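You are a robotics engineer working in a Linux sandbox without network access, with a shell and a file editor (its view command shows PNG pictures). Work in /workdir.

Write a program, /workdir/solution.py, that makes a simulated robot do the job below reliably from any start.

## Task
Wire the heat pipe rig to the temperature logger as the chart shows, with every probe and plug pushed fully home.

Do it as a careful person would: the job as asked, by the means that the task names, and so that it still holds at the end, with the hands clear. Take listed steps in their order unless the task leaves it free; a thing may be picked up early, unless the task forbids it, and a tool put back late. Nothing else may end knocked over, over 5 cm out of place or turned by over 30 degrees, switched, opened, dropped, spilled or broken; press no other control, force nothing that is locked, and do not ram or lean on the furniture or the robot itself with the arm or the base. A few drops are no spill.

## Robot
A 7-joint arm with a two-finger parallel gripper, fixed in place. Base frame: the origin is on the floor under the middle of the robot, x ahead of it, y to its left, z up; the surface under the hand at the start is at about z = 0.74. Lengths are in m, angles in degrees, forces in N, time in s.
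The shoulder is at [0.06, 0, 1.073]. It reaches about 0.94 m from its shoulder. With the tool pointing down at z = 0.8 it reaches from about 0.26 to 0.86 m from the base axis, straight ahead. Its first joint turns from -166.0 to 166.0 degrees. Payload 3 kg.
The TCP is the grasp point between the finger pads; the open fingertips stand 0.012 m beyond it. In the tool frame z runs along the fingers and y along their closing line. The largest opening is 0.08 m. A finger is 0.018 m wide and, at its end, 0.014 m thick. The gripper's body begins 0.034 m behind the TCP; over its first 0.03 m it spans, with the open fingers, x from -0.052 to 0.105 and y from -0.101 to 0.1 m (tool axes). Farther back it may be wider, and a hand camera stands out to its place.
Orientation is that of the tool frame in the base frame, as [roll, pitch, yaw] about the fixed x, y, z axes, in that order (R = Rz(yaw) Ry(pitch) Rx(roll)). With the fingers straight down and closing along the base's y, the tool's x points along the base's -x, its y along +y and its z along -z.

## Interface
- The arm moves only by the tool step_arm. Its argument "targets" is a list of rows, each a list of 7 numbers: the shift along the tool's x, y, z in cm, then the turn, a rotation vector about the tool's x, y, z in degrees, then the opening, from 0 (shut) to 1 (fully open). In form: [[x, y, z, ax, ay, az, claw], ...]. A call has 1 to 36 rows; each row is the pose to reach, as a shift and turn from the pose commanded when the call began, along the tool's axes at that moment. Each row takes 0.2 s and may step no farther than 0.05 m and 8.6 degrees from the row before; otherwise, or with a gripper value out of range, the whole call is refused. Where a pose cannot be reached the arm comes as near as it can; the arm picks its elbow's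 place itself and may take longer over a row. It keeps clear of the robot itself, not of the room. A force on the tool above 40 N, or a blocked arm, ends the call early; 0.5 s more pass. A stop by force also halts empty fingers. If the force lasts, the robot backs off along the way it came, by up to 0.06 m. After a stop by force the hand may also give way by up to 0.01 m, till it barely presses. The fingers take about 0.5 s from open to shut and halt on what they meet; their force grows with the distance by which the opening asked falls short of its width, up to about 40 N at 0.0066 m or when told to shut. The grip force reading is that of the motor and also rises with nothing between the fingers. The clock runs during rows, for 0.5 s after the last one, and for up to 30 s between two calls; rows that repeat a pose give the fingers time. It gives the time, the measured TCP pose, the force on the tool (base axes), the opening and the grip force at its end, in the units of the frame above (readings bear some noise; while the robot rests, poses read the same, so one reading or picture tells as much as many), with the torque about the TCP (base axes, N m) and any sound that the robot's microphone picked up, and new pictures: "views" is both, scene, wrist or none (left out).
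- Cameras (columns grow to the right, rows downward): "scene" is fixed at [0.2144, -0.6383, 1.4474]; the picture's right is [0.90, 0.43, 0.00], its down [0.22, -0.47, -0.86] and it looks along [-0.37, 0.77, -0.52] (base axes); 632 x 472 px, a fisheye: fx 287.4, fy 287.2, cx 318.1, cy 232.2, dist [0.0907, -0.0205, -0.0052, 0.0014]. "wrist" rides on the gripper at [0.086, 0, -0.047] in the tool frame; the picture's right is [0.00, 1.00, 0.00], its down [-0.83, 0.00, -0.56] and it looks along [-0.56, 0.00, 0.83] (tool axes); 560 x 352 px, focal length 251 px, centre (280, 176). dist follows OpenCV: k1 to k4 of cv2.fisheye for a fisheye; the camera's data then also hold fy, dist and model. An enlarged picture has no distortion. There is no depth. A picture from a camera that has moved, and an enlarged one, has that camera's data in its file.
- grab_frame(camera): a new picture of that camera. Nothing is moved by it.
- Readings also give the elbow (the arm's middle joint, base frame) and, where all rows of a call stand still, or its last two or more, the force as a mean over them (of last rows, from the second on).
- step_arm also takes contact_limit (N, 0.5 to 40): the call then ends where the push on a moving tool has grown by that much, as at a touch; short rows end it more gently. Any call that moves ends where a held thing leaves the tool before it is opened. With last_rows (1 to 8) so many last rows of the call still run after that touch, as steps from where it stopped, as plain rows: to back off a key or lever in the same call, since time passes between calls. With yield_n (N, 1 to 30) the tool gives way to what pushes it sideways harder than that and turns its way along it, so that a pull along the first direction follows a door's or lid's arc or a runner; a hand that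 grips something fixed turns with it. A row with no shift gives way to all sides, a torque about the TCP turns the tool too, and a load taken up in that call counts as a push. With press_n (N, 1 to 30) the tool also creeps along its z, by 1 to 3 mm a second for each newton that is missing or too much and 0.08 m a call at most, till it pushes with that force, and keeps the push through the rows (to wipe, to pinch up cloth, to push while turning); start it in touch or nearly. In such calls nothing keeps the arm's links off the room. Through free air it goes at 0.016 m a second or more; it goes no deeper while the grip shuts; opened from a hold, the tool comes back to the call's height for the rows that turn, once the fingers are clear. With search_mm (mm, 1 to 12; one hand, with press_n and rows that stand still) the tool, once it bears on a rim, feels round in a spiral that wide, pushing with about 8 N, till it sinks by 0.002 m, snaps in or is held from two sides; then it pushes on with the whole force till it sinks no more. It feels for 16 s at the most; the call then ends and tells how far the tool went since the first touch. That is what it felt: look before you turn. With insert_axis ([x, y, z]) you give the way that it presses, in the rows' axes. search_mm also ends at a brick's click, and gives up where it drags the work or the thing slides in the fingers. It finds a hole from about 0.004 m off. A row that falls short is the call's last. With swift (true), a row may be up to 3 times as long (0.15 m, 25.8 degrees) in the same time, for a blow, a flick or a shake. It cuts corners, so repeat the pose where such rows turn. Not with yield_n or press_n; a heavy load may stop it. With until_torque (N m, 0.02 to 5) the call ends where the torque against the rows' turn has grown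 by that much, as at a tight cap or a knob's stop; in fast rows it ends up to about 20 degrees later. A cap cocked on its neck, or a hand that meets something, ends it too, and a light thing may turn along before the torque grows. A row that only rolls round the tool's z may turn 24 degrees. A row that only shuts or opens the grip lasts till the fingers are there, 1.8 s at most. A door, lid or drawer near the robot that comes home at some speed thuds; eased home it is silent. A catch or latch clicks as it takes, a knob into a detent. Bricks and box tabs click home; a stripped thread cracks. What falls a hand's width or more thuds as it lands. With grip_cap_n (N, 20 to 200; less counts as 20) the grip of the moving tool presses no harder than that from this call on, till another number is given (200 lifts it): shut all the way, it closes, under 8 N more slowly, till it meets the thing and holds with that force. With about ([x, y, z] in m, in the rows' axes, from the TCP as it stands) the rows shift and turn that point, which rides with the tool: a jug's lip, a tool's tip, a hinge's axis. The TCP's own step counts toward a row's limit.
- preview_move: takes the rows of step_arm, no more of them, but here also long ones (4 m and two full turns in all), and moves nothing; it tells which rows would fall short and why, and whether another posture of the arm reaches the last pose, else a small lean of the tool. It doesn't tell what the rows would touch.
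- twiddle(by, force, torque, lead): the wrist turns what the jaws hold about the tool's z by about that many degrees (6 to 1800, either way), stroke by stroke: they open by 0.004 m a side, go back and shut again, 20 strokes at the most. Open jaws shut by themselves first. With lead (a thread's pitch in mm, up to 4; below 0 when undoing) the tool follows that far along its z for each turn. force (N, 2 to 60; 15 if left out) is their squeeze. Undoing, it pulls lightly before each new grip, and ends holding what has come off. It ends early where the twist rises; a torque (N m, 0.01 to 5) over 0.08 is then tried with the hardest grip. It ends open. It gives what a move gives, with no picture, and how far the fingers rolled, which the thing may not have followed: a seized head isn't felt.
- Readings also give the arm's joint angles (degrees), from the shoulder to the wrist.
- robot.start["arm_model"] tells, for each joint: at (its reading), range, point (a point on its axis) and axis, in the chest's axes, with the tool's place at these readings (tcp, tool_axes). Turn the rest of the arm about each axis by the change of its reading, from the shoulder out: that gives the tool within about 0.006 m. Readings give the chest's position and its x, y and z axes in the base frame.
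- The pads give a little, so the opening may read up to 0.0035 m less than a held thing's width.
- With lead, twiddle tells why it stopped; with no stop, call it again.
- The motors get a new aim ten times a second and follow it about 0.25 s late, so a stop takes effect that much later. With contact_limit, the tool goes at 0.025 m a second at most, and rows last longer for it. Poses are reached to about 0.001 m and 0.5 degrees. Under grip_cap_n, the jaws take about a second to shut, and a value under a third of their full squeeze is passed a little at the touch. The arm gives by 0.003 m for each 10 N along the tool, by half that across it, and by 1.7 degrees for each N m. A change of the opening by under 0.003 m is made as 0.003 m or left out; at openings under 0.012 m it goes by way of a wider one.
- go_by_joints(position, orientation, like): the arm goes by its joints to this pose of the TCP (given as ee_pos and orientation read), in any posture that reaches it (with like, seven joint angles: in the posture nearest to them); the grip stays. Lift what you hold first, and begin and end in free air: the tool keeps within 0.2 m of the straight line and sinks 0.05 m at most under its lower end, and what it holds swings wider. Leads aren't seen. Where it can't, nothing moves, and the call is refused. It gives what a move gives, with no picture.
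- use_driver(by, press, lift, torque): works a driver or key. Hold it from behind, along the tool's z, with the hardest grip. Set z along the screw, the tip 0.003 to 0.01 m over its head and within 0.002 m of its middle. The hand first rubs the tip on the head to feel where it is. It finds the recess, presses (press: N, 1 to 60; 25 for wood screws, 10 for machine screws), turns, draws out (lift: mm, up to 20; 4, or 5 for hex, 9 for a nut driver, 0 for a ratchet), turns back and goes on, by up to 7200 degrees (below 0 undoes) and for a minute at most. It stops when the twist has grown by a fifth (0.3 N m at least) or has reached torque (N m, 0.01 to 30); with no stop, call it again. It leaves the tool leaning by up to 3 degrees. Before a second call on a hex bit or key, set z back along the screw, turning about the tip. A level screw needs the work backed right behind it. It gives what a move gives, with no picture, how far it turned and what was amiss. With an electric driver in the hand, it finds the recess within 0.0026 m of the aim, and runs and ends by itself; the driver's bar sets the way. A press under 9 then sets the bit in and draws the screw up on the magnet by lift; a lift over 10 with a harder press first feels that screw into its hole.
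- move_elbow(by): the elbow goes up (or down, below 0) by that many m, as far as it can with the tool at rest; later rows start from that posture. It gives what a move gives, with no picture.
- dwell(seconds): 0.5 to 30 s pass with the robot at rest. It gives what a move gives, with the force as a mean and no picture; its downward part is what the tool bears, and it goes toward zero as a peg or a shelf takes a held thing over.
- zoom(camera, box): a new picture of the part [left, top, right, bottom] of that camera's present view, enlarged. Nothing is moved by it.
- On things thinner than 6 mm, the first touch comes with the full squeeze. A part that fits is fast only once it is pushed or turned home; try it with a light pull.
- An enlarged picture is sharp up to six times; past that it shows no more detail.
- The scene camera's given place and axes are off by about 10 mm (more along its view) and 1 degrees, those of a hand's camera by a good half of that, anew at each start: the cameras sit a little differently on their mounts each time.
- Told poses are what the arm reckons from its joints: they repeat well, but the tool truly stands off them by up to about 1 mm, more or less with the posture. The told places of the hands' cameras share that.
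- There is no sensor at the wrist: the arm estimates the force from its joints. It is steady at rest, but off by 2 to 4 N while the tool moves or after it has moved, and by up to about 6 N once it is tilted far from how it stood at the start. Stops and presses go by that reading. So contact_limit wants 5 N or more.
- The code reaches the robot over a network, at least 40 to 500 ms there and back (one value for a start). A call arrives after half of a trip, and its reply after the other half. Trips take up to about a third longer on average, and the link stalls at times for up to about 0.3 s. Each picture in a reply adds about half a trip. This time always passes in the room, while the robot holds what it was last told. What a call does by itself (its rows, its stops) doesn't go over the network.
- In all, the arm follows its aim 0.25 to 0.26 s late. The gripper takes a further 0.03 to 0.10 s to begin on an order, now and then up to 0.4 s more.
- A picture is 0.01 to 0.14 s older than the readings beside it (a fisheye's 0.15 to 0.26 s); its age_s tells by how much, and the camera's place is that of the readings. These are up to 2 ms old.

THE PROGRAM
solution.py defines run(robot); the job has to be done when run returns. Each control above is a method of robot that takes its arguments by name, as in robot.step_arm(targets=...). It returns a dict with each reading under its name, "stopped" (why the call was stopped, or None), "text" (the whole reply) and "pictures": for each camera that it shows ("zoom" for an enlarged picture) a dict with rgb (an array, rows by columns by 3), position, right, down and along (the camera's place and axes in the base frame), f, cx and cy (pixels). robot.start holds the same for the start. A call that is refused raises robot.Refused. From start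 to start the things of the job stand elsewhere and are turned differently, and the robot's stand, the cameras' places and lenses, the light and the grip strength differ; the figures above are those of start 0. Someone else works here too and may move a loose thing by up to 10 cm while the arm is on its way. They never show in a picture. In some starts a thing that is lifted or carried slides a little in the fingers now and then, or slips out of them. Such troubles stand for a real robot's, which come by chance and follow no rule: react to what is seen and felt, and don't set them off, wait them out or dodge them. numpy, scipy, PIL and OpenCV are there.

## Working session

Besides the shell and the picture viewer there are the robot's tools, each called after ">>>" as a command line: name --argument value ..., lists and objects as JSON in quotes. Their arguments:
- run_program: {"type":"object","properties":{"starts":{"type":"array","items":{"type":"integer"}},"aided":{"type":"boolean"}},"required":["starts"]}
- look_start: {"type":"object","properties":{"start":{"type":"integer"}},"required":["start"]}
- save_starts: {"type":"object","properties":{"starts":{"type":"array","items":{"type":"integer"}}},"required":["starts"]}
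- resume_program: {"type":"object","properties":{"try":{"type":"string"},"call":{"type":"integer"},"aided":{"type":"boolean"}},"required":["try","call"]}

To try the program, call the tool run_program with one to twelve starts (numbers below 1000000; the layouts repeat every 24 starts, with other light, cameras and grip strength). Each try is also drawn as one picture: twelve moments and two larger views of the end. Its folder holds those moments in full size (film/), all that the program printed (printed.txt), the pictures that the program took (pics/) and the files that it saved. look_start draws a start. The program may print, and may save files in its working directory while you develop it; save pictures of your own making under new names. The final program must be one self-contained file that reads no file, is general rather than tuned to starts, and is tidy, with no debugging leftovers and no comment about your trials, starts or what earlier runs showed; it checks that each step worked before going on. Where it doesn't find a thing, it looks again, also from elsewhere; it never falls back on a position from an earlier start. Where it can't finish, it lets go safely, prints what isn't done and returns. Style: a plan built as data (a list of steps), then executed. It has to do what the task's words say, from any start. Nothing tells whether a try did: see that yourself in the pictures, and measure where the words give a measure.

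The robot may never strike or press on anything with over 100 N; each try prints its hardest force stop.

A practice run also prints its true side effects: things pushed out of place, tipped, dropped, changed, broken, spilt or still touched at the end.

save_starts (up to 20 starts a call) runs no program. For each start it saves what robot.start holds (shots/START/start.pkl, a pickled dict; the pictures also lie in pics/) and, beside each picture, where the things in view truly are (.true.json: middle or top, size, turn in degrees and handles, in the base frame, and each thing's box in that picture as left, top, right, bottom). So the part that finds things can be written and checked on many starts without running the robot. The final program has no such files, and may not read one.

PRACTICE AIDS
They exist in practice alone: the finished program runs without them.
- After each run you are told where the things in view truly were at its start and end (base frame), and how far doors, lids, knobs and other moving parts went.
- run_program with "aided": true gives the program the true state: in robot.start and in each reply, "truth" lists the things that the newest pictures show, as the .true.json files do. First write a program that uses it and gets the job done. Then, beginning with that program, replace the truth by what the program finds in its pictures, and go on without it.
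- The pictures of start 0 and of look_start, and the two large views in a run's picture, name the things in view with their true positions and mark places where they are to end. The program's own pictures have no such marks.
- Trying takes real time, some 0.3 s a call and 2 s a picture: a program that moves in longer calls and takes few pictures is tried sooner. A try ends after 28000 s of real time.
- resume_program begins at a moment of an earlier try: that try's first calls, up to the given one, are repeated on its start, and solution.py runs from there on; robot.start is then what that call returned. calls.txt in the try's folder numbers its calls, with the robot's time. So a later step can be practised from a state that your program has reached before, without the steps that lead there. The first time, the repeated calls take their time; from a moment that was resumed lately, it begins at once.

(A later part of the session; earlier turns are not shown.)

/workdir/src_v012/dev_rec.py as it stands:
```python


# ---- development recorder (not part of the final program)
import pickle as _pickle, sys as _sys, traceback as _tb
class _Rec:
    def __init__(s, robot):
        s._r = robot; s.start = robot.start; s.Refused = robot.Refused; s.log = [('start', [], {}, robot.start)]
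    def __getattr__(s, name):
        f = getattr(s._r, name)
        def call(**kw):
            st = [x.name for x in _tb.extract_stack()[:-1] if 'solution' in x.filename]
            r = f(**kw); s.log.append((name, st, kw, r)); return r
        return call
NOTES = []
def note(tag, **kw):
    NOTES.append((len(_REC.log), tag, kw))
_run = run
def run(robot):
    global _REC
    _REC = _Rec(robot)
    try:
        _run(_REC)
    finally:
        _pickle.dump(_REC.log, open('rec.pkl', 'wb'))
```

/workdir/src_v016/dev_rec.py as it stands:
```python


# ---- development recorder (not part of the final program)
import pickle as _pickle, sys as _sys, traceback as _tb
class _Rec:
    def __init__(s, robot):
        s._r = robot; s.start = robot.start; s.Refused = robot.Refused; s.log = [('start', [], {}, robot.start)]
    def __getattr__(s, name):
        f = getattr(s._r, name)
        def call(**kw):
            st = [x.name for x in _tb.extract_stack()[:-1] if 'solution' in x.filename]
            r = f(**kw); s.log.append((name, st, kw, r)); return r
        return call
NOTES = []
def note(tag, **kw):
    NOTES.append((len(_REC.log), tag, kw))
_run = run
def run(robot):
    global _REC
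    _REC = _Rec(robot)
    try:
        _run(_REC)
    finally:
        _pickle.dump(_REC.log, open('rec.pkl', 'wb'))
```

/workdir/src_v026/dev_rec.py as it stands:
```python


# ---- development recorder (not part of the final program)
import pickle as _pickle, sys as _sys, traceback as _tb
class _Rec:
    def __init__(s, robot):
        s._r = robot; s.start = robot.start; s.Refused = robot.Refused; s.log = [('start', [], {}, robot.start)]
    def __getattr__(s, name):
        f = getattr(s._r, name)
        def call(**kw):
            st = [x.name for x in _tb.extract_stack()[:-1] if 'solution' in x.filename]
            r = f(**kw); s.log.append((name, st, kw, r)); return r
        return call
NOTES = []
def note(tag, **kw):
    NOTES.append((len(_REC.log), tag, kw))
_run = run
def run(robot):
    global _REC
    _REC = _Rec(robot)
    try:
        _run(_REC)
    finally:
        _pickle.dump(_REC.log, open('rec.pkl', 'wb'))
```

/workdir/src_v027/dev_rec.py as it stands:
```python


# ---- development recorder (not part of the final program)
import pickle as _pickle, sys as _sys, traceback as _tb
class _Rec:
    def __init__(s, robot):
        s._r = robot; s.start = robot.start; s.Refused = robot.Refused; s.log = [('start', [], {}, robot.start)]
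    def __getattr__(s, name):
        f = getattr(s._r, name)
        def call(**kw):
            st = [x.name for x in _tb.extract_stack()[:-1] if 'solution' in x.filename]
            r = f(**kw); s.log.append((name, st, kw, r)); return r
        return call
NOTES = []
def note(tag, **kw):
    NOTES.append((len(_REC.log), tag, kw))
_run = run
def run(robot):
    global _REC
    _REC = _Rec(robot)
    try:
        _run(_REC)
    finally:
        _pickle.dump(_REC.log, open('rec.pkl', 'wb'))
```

```bash
cd /workdir && ls && wc -l src/*.py && cat build.sh && diff -q src src_v027
```

```text
__pycache__
build.sh
devlib.py
dv.py
ed.py
exp.py
exp1.py
exp2.py
exp3.py
exp4.py
exp5.py
exp6.py
exp7.py
exp8.py
exp9.py
expbody.py
il.py
ins.py
lg.py
mkexp.py
mkheld.py
mkpush.py
mont.py
pics
rect.py
rm.py
runs
shots
slides.py
solution.py
src
src_v012
src_v016
src_v026
src_v027
start0
sv.py
t1.py
t10.py
t11.py
t12.py
t13.py
t14.py
t15.py
t16.py
t17.py
t18.py
t19.py
t2.py
t20.py
t21.py
t22.py
t23.py
t24.py
t25.py
t26.py
t27.py
t28.py
t29.py
t3.py
t30.py
t31.py
t32.py
t33.py
t4.py
t5.py
t6.py
t7.py
t8.py
t9.py
tri.py
v
  418 src/a_base.py
  167 src/b_units.py
   67 src/b_zchart.py
  215 src/c_ends.py
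   74 src/d_trace.py
   24 src/dev_rec.py
  305 src/e_grips.py
  492 src/f_job.py
 1762 total
#!/bin/sh
cd /workdir; cat src/[a-y]_*.py $@ src/dev_rec.py > solution.py; python -m py_compile solution.py && wc -l solution.py
Files src/a_base.py and src_v027/a_base.py differ
Files src/c_ends.py and src_v027/c_ends.py differ
Files src/e_grips.py and src_v027/e_grips.py differ
Files src/f_job.py and src_v027/f_job.py differ
```

```bash
cd /workdir && cat src/f_job.py
```

```text
# ---------------------------------------------------------------- the job

@dataclass(frozen=True)
class Socket:
    label: str
    unit: str
    index: int
    kind: Kind


HEATER, SUPPLY = Socket("HEATER", "rig", 0, RED_PLUG), Socket("SUPPLY", "logger", 0, RED_PLUG)
POINTS = {letter: Socket(letter, "rig", index + 1, PROBE) for index, letter in enumerate("ABCD")}
CHANNELS = {digit: Socket(f"CH {digit}", "logger", int(digit), YELLOW_PLUG) for digit in "1234"}


@dataclass(frozen=True)
class Lead:
    """A lead that is still to be wired."""
    ends: list                  # for the rig and for the logger; None if not in view
    certainty: float            # that they share a cable


class Job:
    """The steps of the job, and what the robot has learnt of the bench so far."""

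    def __init__(self, robot):
        self.robot, self.arm, self.camera = robot, Arm(robot), Camera(robot)
        self.bench = None
        self.chart = {}         # the logger's socket for each of the rig's
        self.known_leads = []   # probes and plugs that are sure to share a cable
        self.laid_down = []     # ends whose cables were laid over the others

    # Finding and measuring.

    def find_bench(self):
        arm, camera = self.arm, self.camera
        arm.opening = FULL_OPENING
        logger = spot_logger(camera.view(camera.first_picture))
        for side, tilt in itertools.product((15, 65, -35, 115, -85), (10, 25)):
            if logger is None:
                arm.travel(pose(0.42 * direction(side) + 1.1 * UP, side, tilt), 1.1)
                logger = spot_logger(camera.look())
            for lean, distance in ((50, 0.42), (42, 0.36), (55, 0.5)) if logger else ():
                arm.travel(camera_pose(logger.point(-0.17), logger.heading, lean, distance), 1.0)
                view = camera.look()
                logger = spot_logger(view) or logger
                rig = spot_rig(view, logger)
                if rig:
                    self.bench = Bench(rig, logger)
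                    table = self.bench.point(*grid(span(0.25, 0.01), 0.1 + span(0.08, 0.01)).T)
                    camera.learn_colour_cast(view, table)
                    arm.straighten()
                    return
            logger = None
        raise Trouble("the rig and the logger were not found")

    def read_chart(self):
        """The chart stands behind the units; its red line joins the only two red sockets."""
        bench = self.bench
        plane = bench.point(span(0.3, 0.0008)[None], -0.15, np.arange(0.38, 0.05, -0.0008)[:, None])
        for along, lean, distance in ((0, 70, 0.52), (0, 64, 0.45), (-0.1, 72, 0.55), (0.1, 72, 0.55)):
            self.arm.travel(camera_pose(bench.point(along - 0.03, -0.17, 0.18), bench.heading, lean, distance), 1.0)
            corners = bench.point(*grid([along - 0.28, along + 0.22], [-0.1, -0.24], [0.08, 0.34]).T)
            view = self.camera.look_at(self.arm, corners)
            wiring = read_wiring(sample(view.rgb, view.project(plane)))
            if wiring:
                self.chart = {HEATER: SUPPLY} | {POINTS[letter]: CHANNELS[digit] for letter, digit in wiring.items()}
                print("The chart reads:", ", ".join(f"{a.label} to {b.label}" for a, b in self.chart.items()))
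                return
        raise Trouble("the chart could not be read")

    def measure_sockets(self):
        """Finds the sockets and the camera's true mount from close views of the holes."""
        units, views = self.bench.units, []
        rounds = ([(1, 25, 58), (1, -25, 58), (0, 40, 55), (0, 0, 28), (0, -40, 55), (0, 0, 66)],
                  [(0, 20, 45), (0, -20, 45), (1, 0, 45), (1, -15, 65)])
        for viewpoints in rounds:
            self.camera.mount = np.zeros(6)
            for k, turn, lean in viewpoints:
                goal = camera_pose(units[k].middle, units[k].heading + turn, lean, 0.21)
                if spare_reach(goal) > 0.01:
                    self.arm.travel(goal, 0.0)
                    self.arm.raise_elbow()
                    face = units[k].point(*grid([-0.15, 0.15], [0], [-0.025, 0.04]).T)
                    views.append((self.camera.look_at(self.arm, face), k))
            mount = np.zeros(6)
            for slack in (0.018, 0.008, 0.002):
                sightings = [(view, k, find_holes(view.remounted(mount), units[k], slack)) for view, k in views]
                units, mount, error = adjust(units, sightings)
            counts = [sum(len(found) >= 4 for _, k, found in sightings if k == unit) for unit in (0, 1)]
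            if error < 0.0005 and min(counts) >= 2:
                self.bench, self.camera.mount = Bench(*units), mount
                return
        raise Trouble("the sockets could not be measured")

    def survey(self, viewpoint=0):
        """The whole table, seen from high above."""
        bench = self.bench
        spot = bench.point((-0.02, -0.14, 0.1)[viewpoint % 3], 0.08)
        self.arm.travel(camera_pose(spot, bench.heading, 18, 0.56), bench.table + 0.15, opening=FULL_OPENING)
        self.arm.straighten()
        return Scene(bench, Sight(self.camera.panorama(rows=(0, 1)), bench.point(0, 0.15)), FAINT_SCORE)

    # Taking and leaving one end.

    def look_closely(self, end, hold):
        """From over the end: the scene around it, and the end as it shows there."""
        self.arm.travel(hold.hand_pose(end.centre + HOVER * UP, end.heading + hold.skew),
                        self.bench.table + 0.15, opening=FULL_OPENING)
        self.arm.raise_elbow()
        view = self.camera.look_at(self.arm, end.surroundings(0.045))
        scene = Scene(self.bench, Sight(view, end.centre), LEAST_SCORE)
        lenient = Sight(view, end.centre, least_colour=0.3)
        guesses = [end] + [other for other in scene.of_kind(end.kind)
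                           if 0.004 < np.linalg.norm(other.centre - end.centre) < 0.015]
        return scene, max(map(lenient.refit, guesses), key=lambda fit: fit.score)

    def pick_up(self, scene, end, tilt, tried):
        """Takes the end after a last close look at it, and gives the hold."""
        hold = scene.best_hold(end, tilt, tried)
        for _ in range(3):
            planned = hold
            scene, end = self.look_closely(end, planned)
            if end.score > FAINT_SCORE - 0.1 and drags_in(tried) < 3 and scene.sight.shows_cable_on(end):
                raise Covered(f"a cable lies on the {end.kind.name}")
            hold = scene.best_hold(end, tilt, tried)
            if end.score < FAINT_SCORE or hold is None:
                tried.append(planned)
                raise Trouble(f"the {end.kind.name} is not where it was seen")
            if hold.turn == planned.turn:
                break
        tried.append(hold)
        self.close_on(hold, end)
        if end.kind is YELLOW_PLUG and hold.width == end.kind.width and abs(self.arm.width - BODY_HEIGHT) < 0.002:
            self.topple()
            raise Trouble("the yellow plug stood on its narrow side")
        self.check_grip(hold)
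        self.arm.move(self.arm.at_height(self.bench.table + CARRY_HEIGHT), speed=0.1)
        self.check_grip(hold)
        return hold

    def close_on(self, hold, end):
        """Comes down round the end, by feel at the last, and shuts the fingers."""
        arm, goal = self.arm, hold.hand_pose(end.centre, end.heading + hold.skew)
        arm.move(raised(goal, 0.05), raised(goal, 0.022), opening=hold.opening, speed=0.12)
        if not arm.go(goal, contact_limit=12, speed=0.013) and arm.position[2] > goal[2] + 0.003:
            raise Trouble(f"the fingers met something beside the {end.kind.name}")
        arm.grip(0.0)

    def check_grip(self, hold):
        slack = 0.002 if hold.straight else 0.006
        if abs(self.arm.width + 0.0008 - hold.width) > slack:
            raise Trouble(f"the fingers hold {self.arm.width * 1000:.0f} mm instead of {hold.width * 1000:.0f} mm")

    def topple(self):
        """Lays flat what stands between the fingers, by a sideways push against its top."""
        arm = self.arm
        aside = direction(arm.aim[3] + 90)
        aside *= -np.sign(aside @ direction(self.bench.heading)) or 1
        arm.grip(arm.width + 0.02)
        arm.move(arm.at_height(self.bench.table + 0.032), speed=0.05)
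        arm.go(arm.shifted(0.032 * aside), contact_limit=12)

    def lay_down(self, goal):
        arm = self.arm
        arm.move(raised(goal, arm.aim[2] - goal[2]), raised(goal, 0.012), speed=0.12)
        arm.go(raised(goal, 0.001), contact_limit=10, speed=0.013)
        self.let_go()

    def let_go(self):
        self.arm.grip(min(self.arm.width + 0.009, FULL_OPENING))
        self.arm.go(raised(self.arm.aim, 0.06), speed=0.12)

    def put_aside(self):
        """After a mishap: lays down whatever the fingers hold in the open, and rises."""
        arm, bench = self.arm, self.bench
        if arm.opening == 0 and arm.width > 0.003 and arm.position[2] > bench.table + 0.03:
            along, out = bench.local(arm.position)
            goal = pose(bench.point(along, max(out, 0.16), 0.03), *arm.aim[3:])
            arm.go(raised(goal, arm.aim[2] - goal[2]), goal, speed=0.1)
            arm.go(arm.at_height(bench.table + 0.017), contact_limit=10, speed=0.013)
        if arm.position[2] < bench.table + 0.15:
            self.let_go()

    def drag(self, scene, end, tried):
        """Draws an end that can't be taken as it lies into the open, by its cable."""
        arm, choice = self.arm, scene.cable_grip(end, tried)
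        tried.append(CABLE_HOLDS[0])
        if choice is None:
            raise Trouble(f"the {end.kind.name} lies out of the hand's reach")
        piece, hold, length = choice
        grip = hold.hand_pose(piece.centre, piece.heading + hold.skew)
        goal = scene.drag_goal(end, grip, length)
        if goal is None:
            raise Trouble(f"there is no free place for the {end.kind.name}")
        arm.travel(raised(grip, 0.05), self.bench.table + 0.15)
        self.close_on(hold, piece)
        print("drag", end.kind.name, np.round(self.bench.local(end.centre), 3), np.round(self.bench.local(grip[:3]), 3), np.round(self.bench.local(goal[:3]), 3), hold.skew, arm.width)  # DEBUG
        if not 0.001 < arm.width < 0.006:
            raise Trouble("the fingers missed the cable")
        arm.go(raised(grip, 0.022), raised(goal, 0.022), raised(goal, 0.008), contact_limit=9)
        self.let_go()

    # Plugging in.

    def insert(self, hold, socket):
        """Brings the held end to the socket, feels for the holes and pushes it home."""
        arm, home = self.arm, self.bench.home(socket)
        inward, pin = direction(home.heading), socket.kind.pin

        def standing_off(gap, height=0.0):
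            return hold.hand_pose(home.centre - gap * inward + height * UP, home.heading)

        waiting = standing_off(0.07, CARRY_HEIGHT - SOCKET_HEIGHT - hold.lift)
        arm.move(waiting, speed=0.12)
        arm.raise_elbow()
        arm.move(standing_off(pin + 0.025, 0.008), standing_off(pin + 0.006), speed=0.06)
        self.check_grip(hold)
        arm.heard_snap = False
        found = arm.feel_for_hole(inward)
        print(socket.label, end="; ")  # DEBUG
        self.check_grip(hold)
        gap = self.gap_left(hold, socket)
        if arm.heard_snap or gap < pin - 0.003:
            felt = pose(arm.position + max(gap, 0) * inward, home.heading, hold.tilt)
            self.push(felt if found else standing_off(0), GRIP_PUSH)
            if not arm.heard_snap and self.gap_left(hold, socket) < pin - 0.006:
                self.push_from_behind(socket, min(gap, pin - 0.006))
                if not arm.heard_snap:
                    arm.grip(socket.kind.width + 0.008)
                    arm.move(standing_off(0.004), speed=0.03)
                    arm.grip(0.0)
        if not arm.heard_snap:
            arm.move(arm.shifted(-0.03 * inward), waiting, speed=0.04)
            raise Trouble(f"the {socket.kind.name} did not go home in {socket.label}")
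        self.bench.seated[socket] = home
        self.let_go()

    def gap_left(self, hold, socket):
        home = self.bench.home(socket)
        return float((hold.hand_pose(home.centre, home.heading)[:3] - self.arm.position) @ direction(home.heading))

    def push(self, bottom, force):
        """Pushes straight on toward the pose where the end is home, rocking it if it sticks, and eases off."""
        arm, inward, left = self.arm, direction(bottom[3]), direction(bottom[3] + 90)
        rocking = [0.002 * UP, 0.003 * left, -0.002 * UP, -0.003 * left, 0.002 * UP]
        for sways in ([], [], rocking, rocking):
            snapped, depth = arm.heard_snap, (arm.position - bottom[:3]) @ inward
            aim = bottom[:3] + depth * inward + give(bottom[:3], force * inward)
            if depth > 0.004:       # the end slides in the fingers
                break
            arm.go(*(pose(aim + sway, *bottom[3:]) for sway in [0, *([] if snapped else sways)]), speed=0.012)
            if not snapped: print("->", round((bottom[:3] - arm.position) @ inward * 1000, 1), np.round(np.array(arm.reading["contact_force"]) @ body_axes([bottom[3], 0, 0])), arm.heard_snap, end=" ")  # DEBUG
            if snapped:
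                break
        arm.go(pose(arm.position, *bottom[3:]))

    def push_from_behind(self, socket, gap):
        """For an end that slides in the grip: the fingers straddle its boot and bear on its back."""
        arm, home, tilt = self.arm, self.bench.home(socket), self.bench.tilt_for(socket)
        back = home.points([-BODY_LENGTH / 2, 0, -0.003])
        bottom = pose(back - tool_axes(home.heading, tilt) @ FINGER_CORNER, home.heading, tilt)
        behind = pose(bottom[:3] - (max(gap, 0) + 0.004) * direction(home.heading), home.heading, tilt)
        arm.grip(socket.kind.width + 0.008)
        arm.move(behind, speed=0.03)
        arm.grip(BOOT_WIDTH + 0.001)
        self.push(bottom, FIRM_PUSH)
        arm.go(behind, speed=0.03)

    def carry(self, scene, end, tried, socket=None, wish=Wish()):
        """Takes the end and seats it; lays it down in the open if that is wished or the hold isn't straight."""
        bench = self.bench
        tilt = bench.tilt_for(socket) if socket else usual_tilt(end.kind)
        hold = self.pick_up(scene, end, tilt, tried)
        if socket and hold.straight and wish == Wish():
            self.insert(hold, socket)
            laid = bench.seated[socket]
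        else:
            anchors = [other for other in self.waiting_ends() if other.kind.cable_colour == end.kind.cable_colour
                       and np.linalg.norm(other.boot - end.boot) < CABLE_LENGTH]
            laid = (scene.free_place(end, hold, tilt, wish, anchors)
                    or scene.free_place(end, hold, tilt, Wish(pull=-0.2), anchors))
            if laid is None:
                raise Trouble(f"there is no free place for the {end.kind.name}")
            print("moved", end.kind.name[0], wish.away or "", end="; ")  # DEBUG
            self.lay_down(hold.hand_pose(laid.centre, laid.heading))
            self.laid_down.append(laid)
        self.known_leads = [[laid if old is end else old for old in lead] for lead in self.known_leads]
        tried.clear()

    def work_on(self, scene, end, tried, socket=None, wish=Wish()):
        """One go at an end: carries it if it can be had, or else does one thing to get at it."""
        hold = scene.best_hold(end, self.bench.tilt_for(socket) if socket else usual_tilt(end.kind))
        neighbour = hold and scene.in_the_way(end, hold, 0.001 + 0.003 * min(len(tried), 2))
        if neighbour and scene.is_free(neighbour):
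            print("neighbour", end=" ")  # DEBUG
            end, socket, wish = neighbour, None, Wish(away=0.04)
        unseen = end.score == 0
        try:
            if hold is None or unseen or len(tried) % 4 == 3:
                self.drag(scene, end, tried)
            else:
                try:
                    self.carry(scene, end, tried, socket, wish)
                except Covered:
                    print("covered", end=" ")  # DEBUG
                    self.drag(scene, end, tried)
        except Trouble as trouble:
            print(f"Trying again: {trouble}.")
            self.put_aside()

    # Whole leads.

    def clear_faces(self):
        """Moves the ends that lie close under the sockets out into the open."""
        bench, tried = self.bench, []
        for _ in range(10):
            scene = self.survey()
            close = {end: out for end in scene.ends if (out := bench.local(end.centre)[1]) < 0.09}
            if not close or len(tried) > 4:
                return
            self.work_on(scene, max(close, key=close.get), tried)

    def waiting_ends(self):
        """The seated ends whose leads are still loose at the other end."""
        seated = self.bench.seated
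        return [seated.get(a) or seated.get(b) for a, b in self.chart.items() if (a in seated) != (b in seated)]

    def red_leads(self, scene):
        if HEATER not in self.unwired():
            return []
        loose = sorted(scene.of_kind(RED_PLUG), key=lambda end: self.bench.local(end.centre)[0]) + [None, None]
        return [Lead([self.bench.seated.get(socket) or loose.pop(0) for socket in (HEATER, SUPPLY)], np.inf)]

    def yellow_leads(self, scene):
        """Pairs the probes and plugs that are not yet wired, by following their cables."""
        count = len(set(self.unwired()) - {HEATER})
        probes, plugs = ([end for end in self.waiting_ends() + scene.ends if end.kind is kind]
                         for kind in (PROBE, YELLOW_PLUG))
        cables, costs = cable_map(scene.sight, scene.ends), np.full((count, count), UNSEEN)
        for row, probe in enumerate(probes):
            costs[row, :len(plugs)] = follow_cable(scene.view, cables, self.bench.table + 0.003, probe, plugs)
        for (row, probe), (column, plug) in itertools.product(enumerate(probes), enumerate(plugs)):
            costs[row, column] -= 25 * any(probe.lies_as(a) and plug.lies_as(b) for a, b in self.known_leads)
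        columns, margins = pair_up(costs)
        if count and margins.min() < 20: print("margins", np.round(margins), end="; ")  # DEBUG
        probes, plugs = probes + [None] * count, plugs + [None] * count
        leads = [Lead([probe, plugs[column]], margin) for probe, column, margin in zip(probes, columns, margins)]
        self.known_leads = [lead.ends for lead in leads if all(lead.ends) and lead.certainty > SURE]
        return leads

    def sockets_for(self, lead):
        """The two sockets that the lead is to join, or None."""
        seated = self.bench.seated
        for sockets in self.chart.items():
            if all(end is seated[socket] if socket in seated else end.kind is socket.kind and end not in seated.values()
                   for end, socket in zip(lead.ends, sockets)):
                return sockets
        return None

    def rank(self, lead):
        """A begun lead comes first, then one that others would bury, then those on top or near the faces."""
        def rank_of(end):
            on_top = any(end.lies_as(laid, slack=3) for laid in self.laid_down)
            return (0.05 if on_top else self.bench.local(end.centre)[1]) - 0.25 * self.bench.exposure(end.centre)
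        return sum(-1 if end in self.bench.seated.values() else rank_of(end) for end in lead.ends)

    def wire_one_lead(self):
        """Puts one more lead between two sockets that the chart joins."""
        left, tried, viewpoint, detours = len(self.unwired()), [], 0, 0
        if not left:
            return
        for _ in range(18):
            scene = self.survey(viewpoint)
            leads = self.red_leads(scene) + self.yellow_leads(scene)
            singles = [a or b for a, b in (lead.ends for lead in leads) if bool(a) != bool(b)]
            whole = sorted((lead for lead in leads if all(lead.ends) and self.sockets_for(lead)), key=self.rank)
            if singles or any(end.score < LEAST_SCORE for end in scene.ends): print("singles", len(singles), [(end.kind.name[0], round(end.score, 2)) for end in scene.ends if end.score < LEAST_SCORE], end="; ")  # DEBUG
            if not whole or singles and viewpoint < 3:
                viewpoint += 1
                if singles and viewpoint > 1:
                    self.work_on(scene, scene.far_end(singles[viewpoint % len(singles)]), tried)
                continue
            lead = whole[len(tried) // 5 % len(whole)]
            sockets = self.sockets_for(lead)
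            side, wish = int(sockets[0] in self.bench.seated), Wish()
            if detours < 4 and side == 0 and not self.within_reach(lead.ends[1]):
                wish = Wish(pull=0.05)
            elif detours < 4 and sockets[1 - side] in self.bench.seated and lead.certainty < SURE:
                wish = Wish(pull=-0.1, away=0.07)       # so that the cables part and can be told apart
            detours += wish != Wish()
            self.work_on(scene, lead.ends[side], tried, sockets[side], wish)
            if len(self.unwired()) < left:
                return
        raise Trouble("none of the loose leads could be wired")

    def within_reach(self, end):
        hold = holds_for(end.kind, LOGGER_TILT)[0]
        return end in self.bench.seated.values() or spare_reach(hold.hand_pose(end.centre, end.heading)) > 0.03

    # The last check.

    def doubtful_ends(self):
        """{socket: gap} for the ends that are not seen to sit fully home."""
        bench, doubtful = self.bench, {}
        for unit in bench.units:
            self.arm.travel(camera_pose(unit.point(0, 0.02), unit.heading, 35, 0.28), bench.table + 0.15,
                            opening=FULL_OPENING)
            for socket, home in bench.seated.items():
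                if socket.unit == unit.name:
                    sight = Sight(self.camera.look_at(self.arm, home.surroundings(0.035)), home.centre, 0.3)
                    gaps = np.arange(-0.001, socket.kind.pin, 0.0003)
                    states = home.state - np.c_[gaps[:, None] * direction(home.heading), np.zeros((len(gaps), 3))]
                    scores = sight.score(socket.kind, states)
                    if gaps[np.argmax(scores)] > 0.0015 or scores.max() < 0.45: print(f"{socket.label}:{gaps[np.argmax(scores)] * 1000:.1f}/{scores.max():.2f}", end=" ")  # DEBUG
                    if gaps[np.argmax(scores)] > 0.002 or scores.max() < 0.35:
                        doubtful[socket] = gaps[np.argmax(scores)]
        print()  # DEBUG
        return doubtful

    def press_again(self, socket, gap):
        """Feels for the end in the socket and pushes it home. Tells whether it was there."""
        arm, home = self.arm, self.bench.home(socket)
        hold = replace(holds_for(socket.kind, self.bench.tilt_for(socket))[0], play=0.009)
        end = replace(home, state=home.state - np.r_[gap * direction(home.heading), 0, 0, 0])
        arm.travel(raised(hold.hand_pose(end.centre, end.heading), HOVER), self.bench.table + 0.15)
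        try:
            self.close_on(hold, end)
            there = arm.width > hold.width / 2
            if there:
                arm.heard_snap = False
                self.push(hold.hand_pose(home.centre, home.heading), FIRM_PUSH)
        finally:
            self.let_go()
        return there

    def check_wiring(self):
        """Looks at every end, presses those that seem to stand out, and wires anew what is missing."""
        pressed = set()
        for _ in range(3):
            doubtful = {socket: gap for socket, gap in self.doubtful_ends().items() if socket not in pressed}
            for socket, gap in doubtful.items():
                if self.press_again(socket, gap):
                    pressed.add(socket)
                else:
                    del self.bench.seated[socket]
            if not doubtful and not self.unwired():
                return
            for _ in self.unwired():
                self.wire_one_lead()

    def unwired(self):
        return [a for a, b in self.chart.items() if a not in self.bench.seated or b not in self.bench.seated]

    def withdraw(self):
        """Leaves the hand empty and high over the table."""
        if self.bench:
            self.put_aside()
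            self.arm.travel(pose(self.bench.point(0, 0.2, 0.35), self.bench.heading, 0), self.bench.table + 0.15)


@dataclass(frozen=True)
class Step:
    what: str
    action: Callable
    vital: bool = False         # whether the later steps depend on it


PLAN = [Step("find the rig and the logger", Job.find_bench, vital=True),
        Step("read the chart", Job.read_chart, vital=True),
        Step("measure the sockets", Job.measure_sockets, vital=True),
        Step("clear the table under the sockets", Job.clear_faces),
        *(Step(f"wire the {nth} lead", Job.wire_one_lead) for nth in ("first", "second", "third", "fourth", "fifth")),
        Step("check the wiring", Job.check_wiring),
        Step("take the hand away", Job.withdraw)]


def run(robot):
    job = Job(robot)
    for step in PLAN:
        try:
            step.action(job)
        except (Trouble, robot.Refused) as trouble:
            print(f"Could not {step.what}: {trouble}.")
            if step.vital:
                print("Not done: no lead is wired.")
                return
            job.put_aside()
    missing = [f"{socket.label} to {job.chart[socket].label}" for socket in job.unwired()]
    print(f"Not done: {', '.join(missing)}." if missing else "All five leads are wired, with every end home.")
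```

```bash
cd /workdir && cat src/a_base.py
```

```text
"""Wires the heat pipe rig to the temperature logger as the chart shows.

Lengths are in metres and angles in degrees. A pose of the hand is (x, y, z, heading, tilt):
the hand camera faces the heading, and the fingers lean toward it by the tilt.
"""
import itertools
from dataclasses import dataclass, field, replace
from typing import Callable

import cv2
import numpy as np
from scipy.optimize import least_squares, linear_sum_assignment
from scipy.spatial.transform import Rotation

UP = np.array([0.0, 0.0, 1.0])
NOMINAL_TABLE = 0.74

# The hand.
SHOULDER = np.array([0.06, 0.0, 1.073])
CAMERA_IN_TOOL = np.array([0.086, 0.0, -0.047])
CAMERA_LEAN = 34.0
FULL_OPENING = 0.08
RIG_TILT = 5.0
LOGGER_TILT = 23.0              # keeps the hand off the logger
MOST_TILT = 33.0                # keeps the camera off the table
HOVER = 0.085                   # over an end, for a close look
CARRY_HEIGHT = 0.085
GRIP_PUSH = 27.0                # in newtons: as much as the grip holds
FIRM_PUSH = 33.0
FINGER_CORNER = np.array([-0.009, 0.0, 0.012])      # the tip's foremost edge, in the tool's axes

# The rig and the logger.
SOCKET_HEIGHT = 0.042
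LABEL_HEIGHT = 0.064            # of the logger's coloured labels
LOGGER_PITCH = 0.05
RIG_PITCH = 0.055
PIN_SPACING = 0.011
TABLE_DEPTH = 0.35              # in front of the units

# The leads.
BODY_LENGTH = 0.03
BODY_HEIGHT = 0.016
ROUNDING = 0.0018               # of the body's edges
BOOT_LENGTH = 0.01
BOOT_WIDTH = 0.008
CABLE_LENGTH = 0.475            # from boot to boot
LEASH = 0.4                     # how far an end is taken from the seated one of its lead
LEAST_SCORE = 0.58              # of a match that counts as an end
FAINT_SCORE = 0.48              # the same, for an end that is known to lie somewhere in view
NO_CABLE = 90.0                 # the cost of a trace that finds no way
UNSEEN = 30.0                   # the cost of a partner that is not in view
SURE = 15.0                     # the lead in cost that makes a pairing of two ends sure


class Trouble(Exception):
    """A step did not work as it should."""


class Covered(Trouble):
    """A cable lies over the end that was to be taken."""


def direction(heading):
    a = np.radians(heading)
    return np.stack([np.cos(a), np.sin(a), np.zeros_like(a)], -1)


def bearing(vector):
    return float(np.degrees(np.arctan2(vector[1], vector[0])))


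def wrap(angle):
    return (angle + 180.0) % 360.0 - 180.0


def ramp(value, low, high):
    return np.clip((value - low) / (high - low), 0.0, 1.0)


def grid(*axes):
    """All combinations of the given values, one to a row."""
    return np.stack(np.meshgrid(*axes, indexing="ij"), -1).reshape(-1, len(axes))


def span(half, step):
    count = int(round(half / step))
    return np.arange(-count, count + 1) * step


def blur(image, sigma):
    return cv2.GaussianBlur(image, (0, 0), sigma)


def sample(image, pixels, outside=0.0):
    """The image's values at an array of (column, row) places."""
    flat = np.asarray(pixels, np.float32).reshape(-1, 2)
    padded = np.pad(flat, ((0, -len(flat) % 1024), (0, 0))).reshape(-1, 1024, 2)
    values = cv2.remap(image, padded, None, cv2.INTER_LINEAR, borderValue=(outside,) * 4)
    values = values.reshape((-1,) + image.shape[2:])[:len(flat)]
    return values.reshape(pixels.shape[:-1] + image.shape[2:])


def tool_axes(heading, tilt):
    turn = Rotation.from_euler("ZY", [heading, -tilt], degrees=True)
    return turn.as_matrix() @ np.diag([-1.0, 1.0, -1.0])


def pose(position, heading, tilt):
    return np.array([*position, heading, tilt], float)


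def raised(goal, height):
    return pose(goal[:3] + height * UP, *goal[3:])


def camera_pose(target, heading, lean, distance):
    """The pose whose camera looks at the target from that far, leaning so much from plumb."""
    tilt = lean - CAMERA_LEAN
    sight = direction(heading) * np.sin(np.radians(lean)) - UP * np.cos(np.radians(lean))
    return pose(target - distance * sight - tool_axes(heading, tilt) @ CAMERA_IN_TOOL, heading, tilt)


def spare_reach(goal):
    """How much farther the arm could stretch at this pose."""
    along = tool_axes(*goal[3:])[:, 2]
    flange = goal[:3] - 0.21 * along - SHOULDER
    axial = flange @ along
    return 0.719 - np.hypot(axial, np.linalg.norm(flange - axial * along) - 0.088)


def give(position, force):
    """How far past this place the arm has to aim for a level push: it yields most to the side, and it sags."""
    radial = direction(bearing(position[:2] - SHOULDER[:2]))
    outward = force @ radial
    return outward * (0.00031 * radial + 0.00008 * UP) + 0.00059 * (force - outward * radial)


def wrist_turn(goal):
    """The hand's heading against the arm's, counted from the middle of the wrist's range."""
    return wrap(goal[3] - bearing(goal[:2] - SHOULDER[:2]) - 45)


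def wrist_allows(goal):
    return abs(wrist_turn(goal)) < 145


# ---------------------------------------------------------------- pictures

class View:
    """A white-balanced picture and its pinhole camera."""

    def __init__(self, rgb, position, axes, focal, centre):
        self.rgb, self.position, self.axes = rgb, position, axes
        self.focal, self.centre = focal, np.asarray(centre, float)

    def remounted(self, mount):
        """The view with its camera shifted and turned, along and about its own axes."""
        return View(self.rgb, self.position + self.axes @ mount[:3],
                    self.axes @ Rotation.from_rotvec(mount[3:]).as_matrix(), self.focal, self.centre)

    def project(self, points):
        local = (points - self.position) @ self.axes
        return local[..., :2] / np.maximum(local[..., 2:], 1e-4) * self.focal + self.centre

    def on_level(self, pixels, height):
        """Where the rays through these pixels meet the level plane at that height."""
        flat = (np.asarray(pixels, float) - self.centre) / self.focal
        rays = flat @ self.axes[:, :2].T + self.axes[:, 2]
        return self.position + rays * (height - self.position[2]) / np.minimum(rays[..., 2:], -1e-3)

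    def shows(self, points, margin=1):
        pixels = self.project(points)
        return np.all((pixels >= margin) & (pixels < np.array(self.rgb.shape[1::-1]) - margin - 1), -1)

    def paste(self, piece):
        """Lays in another view from the same place, matching its brightness."""
        def lens(view):
            return np.array([[view.focal, 0, view.centre[0]], [0, view.focal, view.centre[1]], [0, 0, 1]])
        warp = lens(self) @ self.axes.T @ piece.axes @ np.linalg.inv(lens(piece))
        size = self.rgb.shape[1::-1]
        rgb = cv2.warpPerspective(piece.rgb, warp, size, flags=cv2.INTER_CUBIC, borderMode=cv2.BORDER_REPLICATE)
        covered = cv2.warpPerspective(np.ones(piece.rgb.shape[:2], np.uint8), warp, size, flags=cv2.INTER_NEAREST) > 0
        gain = np.median((grey(self.rgb[covered]) + 1) / (grey(rgb[covered]) + 1))
        self.rgb[covered] = np.maximum(rgb[covered] * gain, 0)

    def scale_at(self, point):
        """Pixels to the metre at that point."""
        return self.focal / ((point - self.position) @ self.axes[:, 2])


def grey(rgb):
    return rgb.mean(-1)


def yellowness(rgb):
    r, g, b = np.moveaxis(rgb, -1, 0)
    return ramp((g - b) / (g + 8), 0.18, 0.42) * ramp(g / (r + 4), 0.5, 0.65) * ramp(r, 25, 45)


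def redness(rgb):
    r, g, b = np.moveaxis(rgb, -1, 0)
    return ramp((r - np.maximum(g, b)) / (r + 8), 0.3, 0.6) * ramp(r, 25, 45)


def vividness(rgb):
    """Whether the colour is the strong yellow or red of a lead, and no mere brown."""
    r, _, b = np.moveaxis(rgb, -1, 0)
    return ramp((r - b - 12) / (np.maximum(r, 0) + 8), 0.3, 0.45)


def white_balance(pixels):
    """The gains that make the commonest pale colour among these pixels grey."""
    pixels = pixels.reshape(-1, 3).astype(np.float32)
    pale = pixels[(pixels.min(1) > 0.55 * pixels.max(1)) & (pixels.min(1) > 30) & (pixels.max(1) < 250)]
    if len(pale) < 100:
        return np.ones(3, np.float32)
    return 1 / np.median(pale / pale.mean(1, keepdims=True), 0)


def blobs(mask, least=1):
    """The centres of a mask's patches, the largest first."""
    _, _, stats, centres = cv2.connectedComponentsWithStats(mask.astype(np.uint8))
    areas = stats[1:, cv2.CC_STAT_AREA]
    order = np.argsort(-areas)
    return centres[1:][order[areas[order] >= least]]


class Camera:
    """The hand camera, with what is known of its mount and its colour cast."""

    def __init__(self, robot):
        self.robot = robot
        self.first_picture = robot.start["pictures"]["wrist"]
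        self.mount = np.zeros(6)
        self.gains = np.ones(3, np.float32)
        self.knows_cast = False

    def learn_colour_cast(self, view, grey_points):
        self.gains = self.gains * white_balance(sample(view.rgb, view.project(grey_points)))
        self.knows_cast = True

    def view(self, picture):
        if not self.knows_cast:
            self.gains = white_balance(picture["rgb"])
        axes = np.stack([picture["right"], picture["down"], picture["along"]], 1)
        centre = (picture["cx"] - 0.5, picture["cy"] - 0.5)
        told = View(picture["rgb"].astype(np.float32) * self.gains, np.array(picture["position"], float),
                    Rotation.from_matrix(axes).as_matrix(), picture["f"], centre)
        return told.remounted(self.mount)

    def look(self):
        return self.view(self.robot.grab_frame(camera="wrist")["pictures"]["wrist"])

    def zoom(self, box):
        box = [int(round(edge)) for edge in box]
        return self.view(self.robot.zoom(camera="wrist", box=box)["pictures"]["zoom"])

    def panorama(self, rows, times=3):
        """The present view, enlarged piece by piece over these rows of pieces."""
        whole = self.look()
        height, width = whole.rgb.shape[:2]
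        rgb = cv2.resize(whole.rgb, None, fx=times, fy=times, interpolation=cv2.INTER_CUBIC)
        large = View(rgb, whole.position, whole.axes, whole.focal * times, (whole.centre + 0.5) * times - 0.5)
        for row, column in itertools.product(rows, range(times)):
            piece = self.zoom(np.array([column, row, column + 1, row + 1]) * [width, height, width, height] / times)
            large.paste(piece)
        return large

    def look_at(self, arm, points):
        """The most enlarged picture that holds all these points."""
        lens = self.first_picture
        size = np.array(lens["rgb"].shape[1::-1], float)
        local = ((points - arm.position) @ arm.axes - CAMERA_IN_TOOL) @ camera_axes_in_tool()
        local = (local - self.mount[:3]) @ Rotation.from_rotvec(self.mount[3:]).as_matrix()
        pixels = local[:, :2] / np.maximum(local[:, 2:], 1e-3) * lens["f"] + [lens["cx"], lens["cy"]]
        low, high = pixels.min(0), pixels.max(0)
        extent = size * np.clip(np.max((high - low) / size), 1 / 6, 1)
        corner = np.clip((low + high - extent) / 2, 0, size - extent)
        return self.zoom([*corner, *(corner + extent)])


def camera_axes_in_tool():
    s, c = np.sin(np.radians(CAMERA_LEAN)), np.cos(np.radians(CAMERA_LEAN))
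    return np.array([[0, 1, 0], [-c, 0, -s], [-s, 0, c]]).T


# ---------------------------------------------------------------- the arm

class Arm:
    """Moves the hand through poses, keeping track of what it was last told."""

    def __init__(self, robot):
        self.robot = robot
        self.reading = robot.start
        self.heard_snap = False
        self.opening = min(FULL_OPENING, robot.start["grip_width"])
        self.take_reading_as_aim()

    @property
    def position(self):
        return np.array(self.reading["ee_pos"], float)

    @property
    def axes(self):
        return Rotation.from_euler("xyz", self.reading["orientation"], degrees=True).as_matrix()

    @property
    def width(self):
        return self.reading["grip_width"]

    def step(self, rows, **options):
        self.reading = self.robot.step_arm(targets=rows, views="none", **options)
        self.heard_snap |= "snap" in str(self.reading.get("heard"))

    def take_reading_as_aim(self):
        self.aim_position, self.aim_axes = self.position, self.axes
        heading = bearing(self.aim_axes[:, 1]) - 90
        tilt = np.degrees(np.arctan2(self.aim_axes[:, 2] @ direction(heading), -self.aim_axes[2, 2]))
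        self.aim = pose(self.position, heading, tilt)

    @staticmethod
    def unwound(goal):
        """The pose with its heading written the way round that the wrist can turn."""
        return pose(goal[:3], bearing(goal[:2] - SHOULDER[:2]) + 45 + wrist_turn(goal), goal[4])

    def go(self, *goals, speed=0.22, opening=None, **options):
        """Goes through the poses on straight lines. Tells whether it got there unstopped."""
        if opening is not None:
            self.opening = opening
        path, last = [], self.unwound(self.aim)
        for goal in map(self.unwound, goals):
            rows = max(np.linalg.norm(goal[:3] - last[:3]) / (0.2 * speed), np.linalg.norm(goal[3:] - last[3:]) / 8)
            path += list(np.linspace(last, goal, int(rows) + 2)[1:])
            last = goal
        path.append(last)
        while path:
            turns = np.abs(np.array(path)[:36, 3] - path[0][3])
            count = len(turns) if turns.max() < 150 else int(np.argmax(turns >= 150))
            if not self.send(path[:count], options):
                return False
            path = path[count:]
        return True

    def send(self, path, options):
        rows = []
        for step in path:
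            shift = (step[:3] - self.aim_position) @ self.aim_axes * 100
            turn = Rotation.from_matrix(self.aim_axes.T @ tool_axes(*step[3:])).as_rotvec(degrees=True)
            rows.append([*shift.tolist(), *turn.tolist(), self.opening / FULL_OPENING])
        self.step(rows, **options)
        self.aim, self.aim_position, self.aim_axes = path[-1], path[-1][:3], tool_axes(*path[-1][3:])
        miss = np.linalg.norm(self.position - self.aim_position)
        twist = np.degrees(Rotation.from_matrix(self.axes.T @ self.aim_axes).magnitude())
        astray = np.linalg.norm(self.reading["contact_force"]) < 8 and (miss > 0.0018 or twist > 1.2)
        if astray or self.reading["stopped"] or "out of reach" in self.reading["text"]:
            self.take_reading_as_aim()
        return not self.reading["stopped"] and miss < 0.015

    def shifted(self, shift):
        return pose(self.aim[:3] + shift, *self.aim[3:])

    def at_height(self, z):
        return self.shifted(UP * (z - self.aim[2]))

    def move(self, *goals, **options):
        if not self.go(*goals, **options):
            raise Trouble(f"the arm was held up ({self.reading['stopped'] or 'out of reach'})")

    def travel(self, goal, clear_height, **options):
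        """With empty fingers: rises to the height, crosses over and comes down on the goal."""
        over = pose([*goal[:2], max(goal[2], clear_height)], *goal[3:])
        rise = [self.at_height(clear_height)] if self.aim[2] < clear_height else []
        if not self.go(*rise, over, goal, **options):
            if not self.reading["stopped"]:
                self.unwind(over)
            self.move(over, goal)

    def grip(self, opening):
        self.opening = opening
        self.send([self.aim] * 3, {})

    def feel_for_hole(self, way):
        """Presses on along a direction and feels round. Tells whether the search came to an end in time."""
        rows = [[0.0] * 6 + [self.opening / FULL_OPENING]] * 10
        self.step(rows, insert_axis=(way @ self.aim_axes).tolist(), press_n=20, search_mm=5)
        self.take_reading_as_aim()
        if self.reading["stopped"]:
            return True
        self.go(self.shifted(0.02 * way), contact_limit=7, speed=0.01)      # only a stop makes the aim known again
        return False

    def raise_elbow(self):
        """Undoes the elbow's sideways drift, with the hand at rest."""
        if abs(self.reading["joint angles"][2]) > 20:
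            try:
                self.reading = self.robot.move_elbow(by=0.3)
            except self.robot.Refused:
                pass

    def unwind(self, goal):
        """Goes through free air to the goal, in a posture with no joint twisted aside."""
        facing = bearing(goal[:2] - SHOULDER[:2])
        _, shoulder, _, elbow, _, _, _ = self.reading["joint angles"]
        shoulder = shoulder if abs(self.reading["joint angles"][2]) < 45 else 0.0
        like = [facing, shoulder, 0.0, elbow, 0.0, 180 - elbow - shoulder - goal[4], facing - self.unwound(goal)[3]]
        orientation = Rotation.from_matrix(tool_axes(*goal[3:])).as_euler("xyz", degrees=True)
        try:
            self.reading = self.robot.go_by_joints(position=goal[:3].tolist(), orientation=orientation.tolist(),
                                                   like=[float(angle) for angle in like])
            self.take_reading_as_aim()
        except self.robot.Refused:
            pass

    def straighten(self):
        """High in free air: leaves a twisted posture."""
        joints = self.reading["joint angles"]
        if abs(joints[2]) > 20 or abs(joints[4]) > 60:
            self.unwind(self.aim)
```

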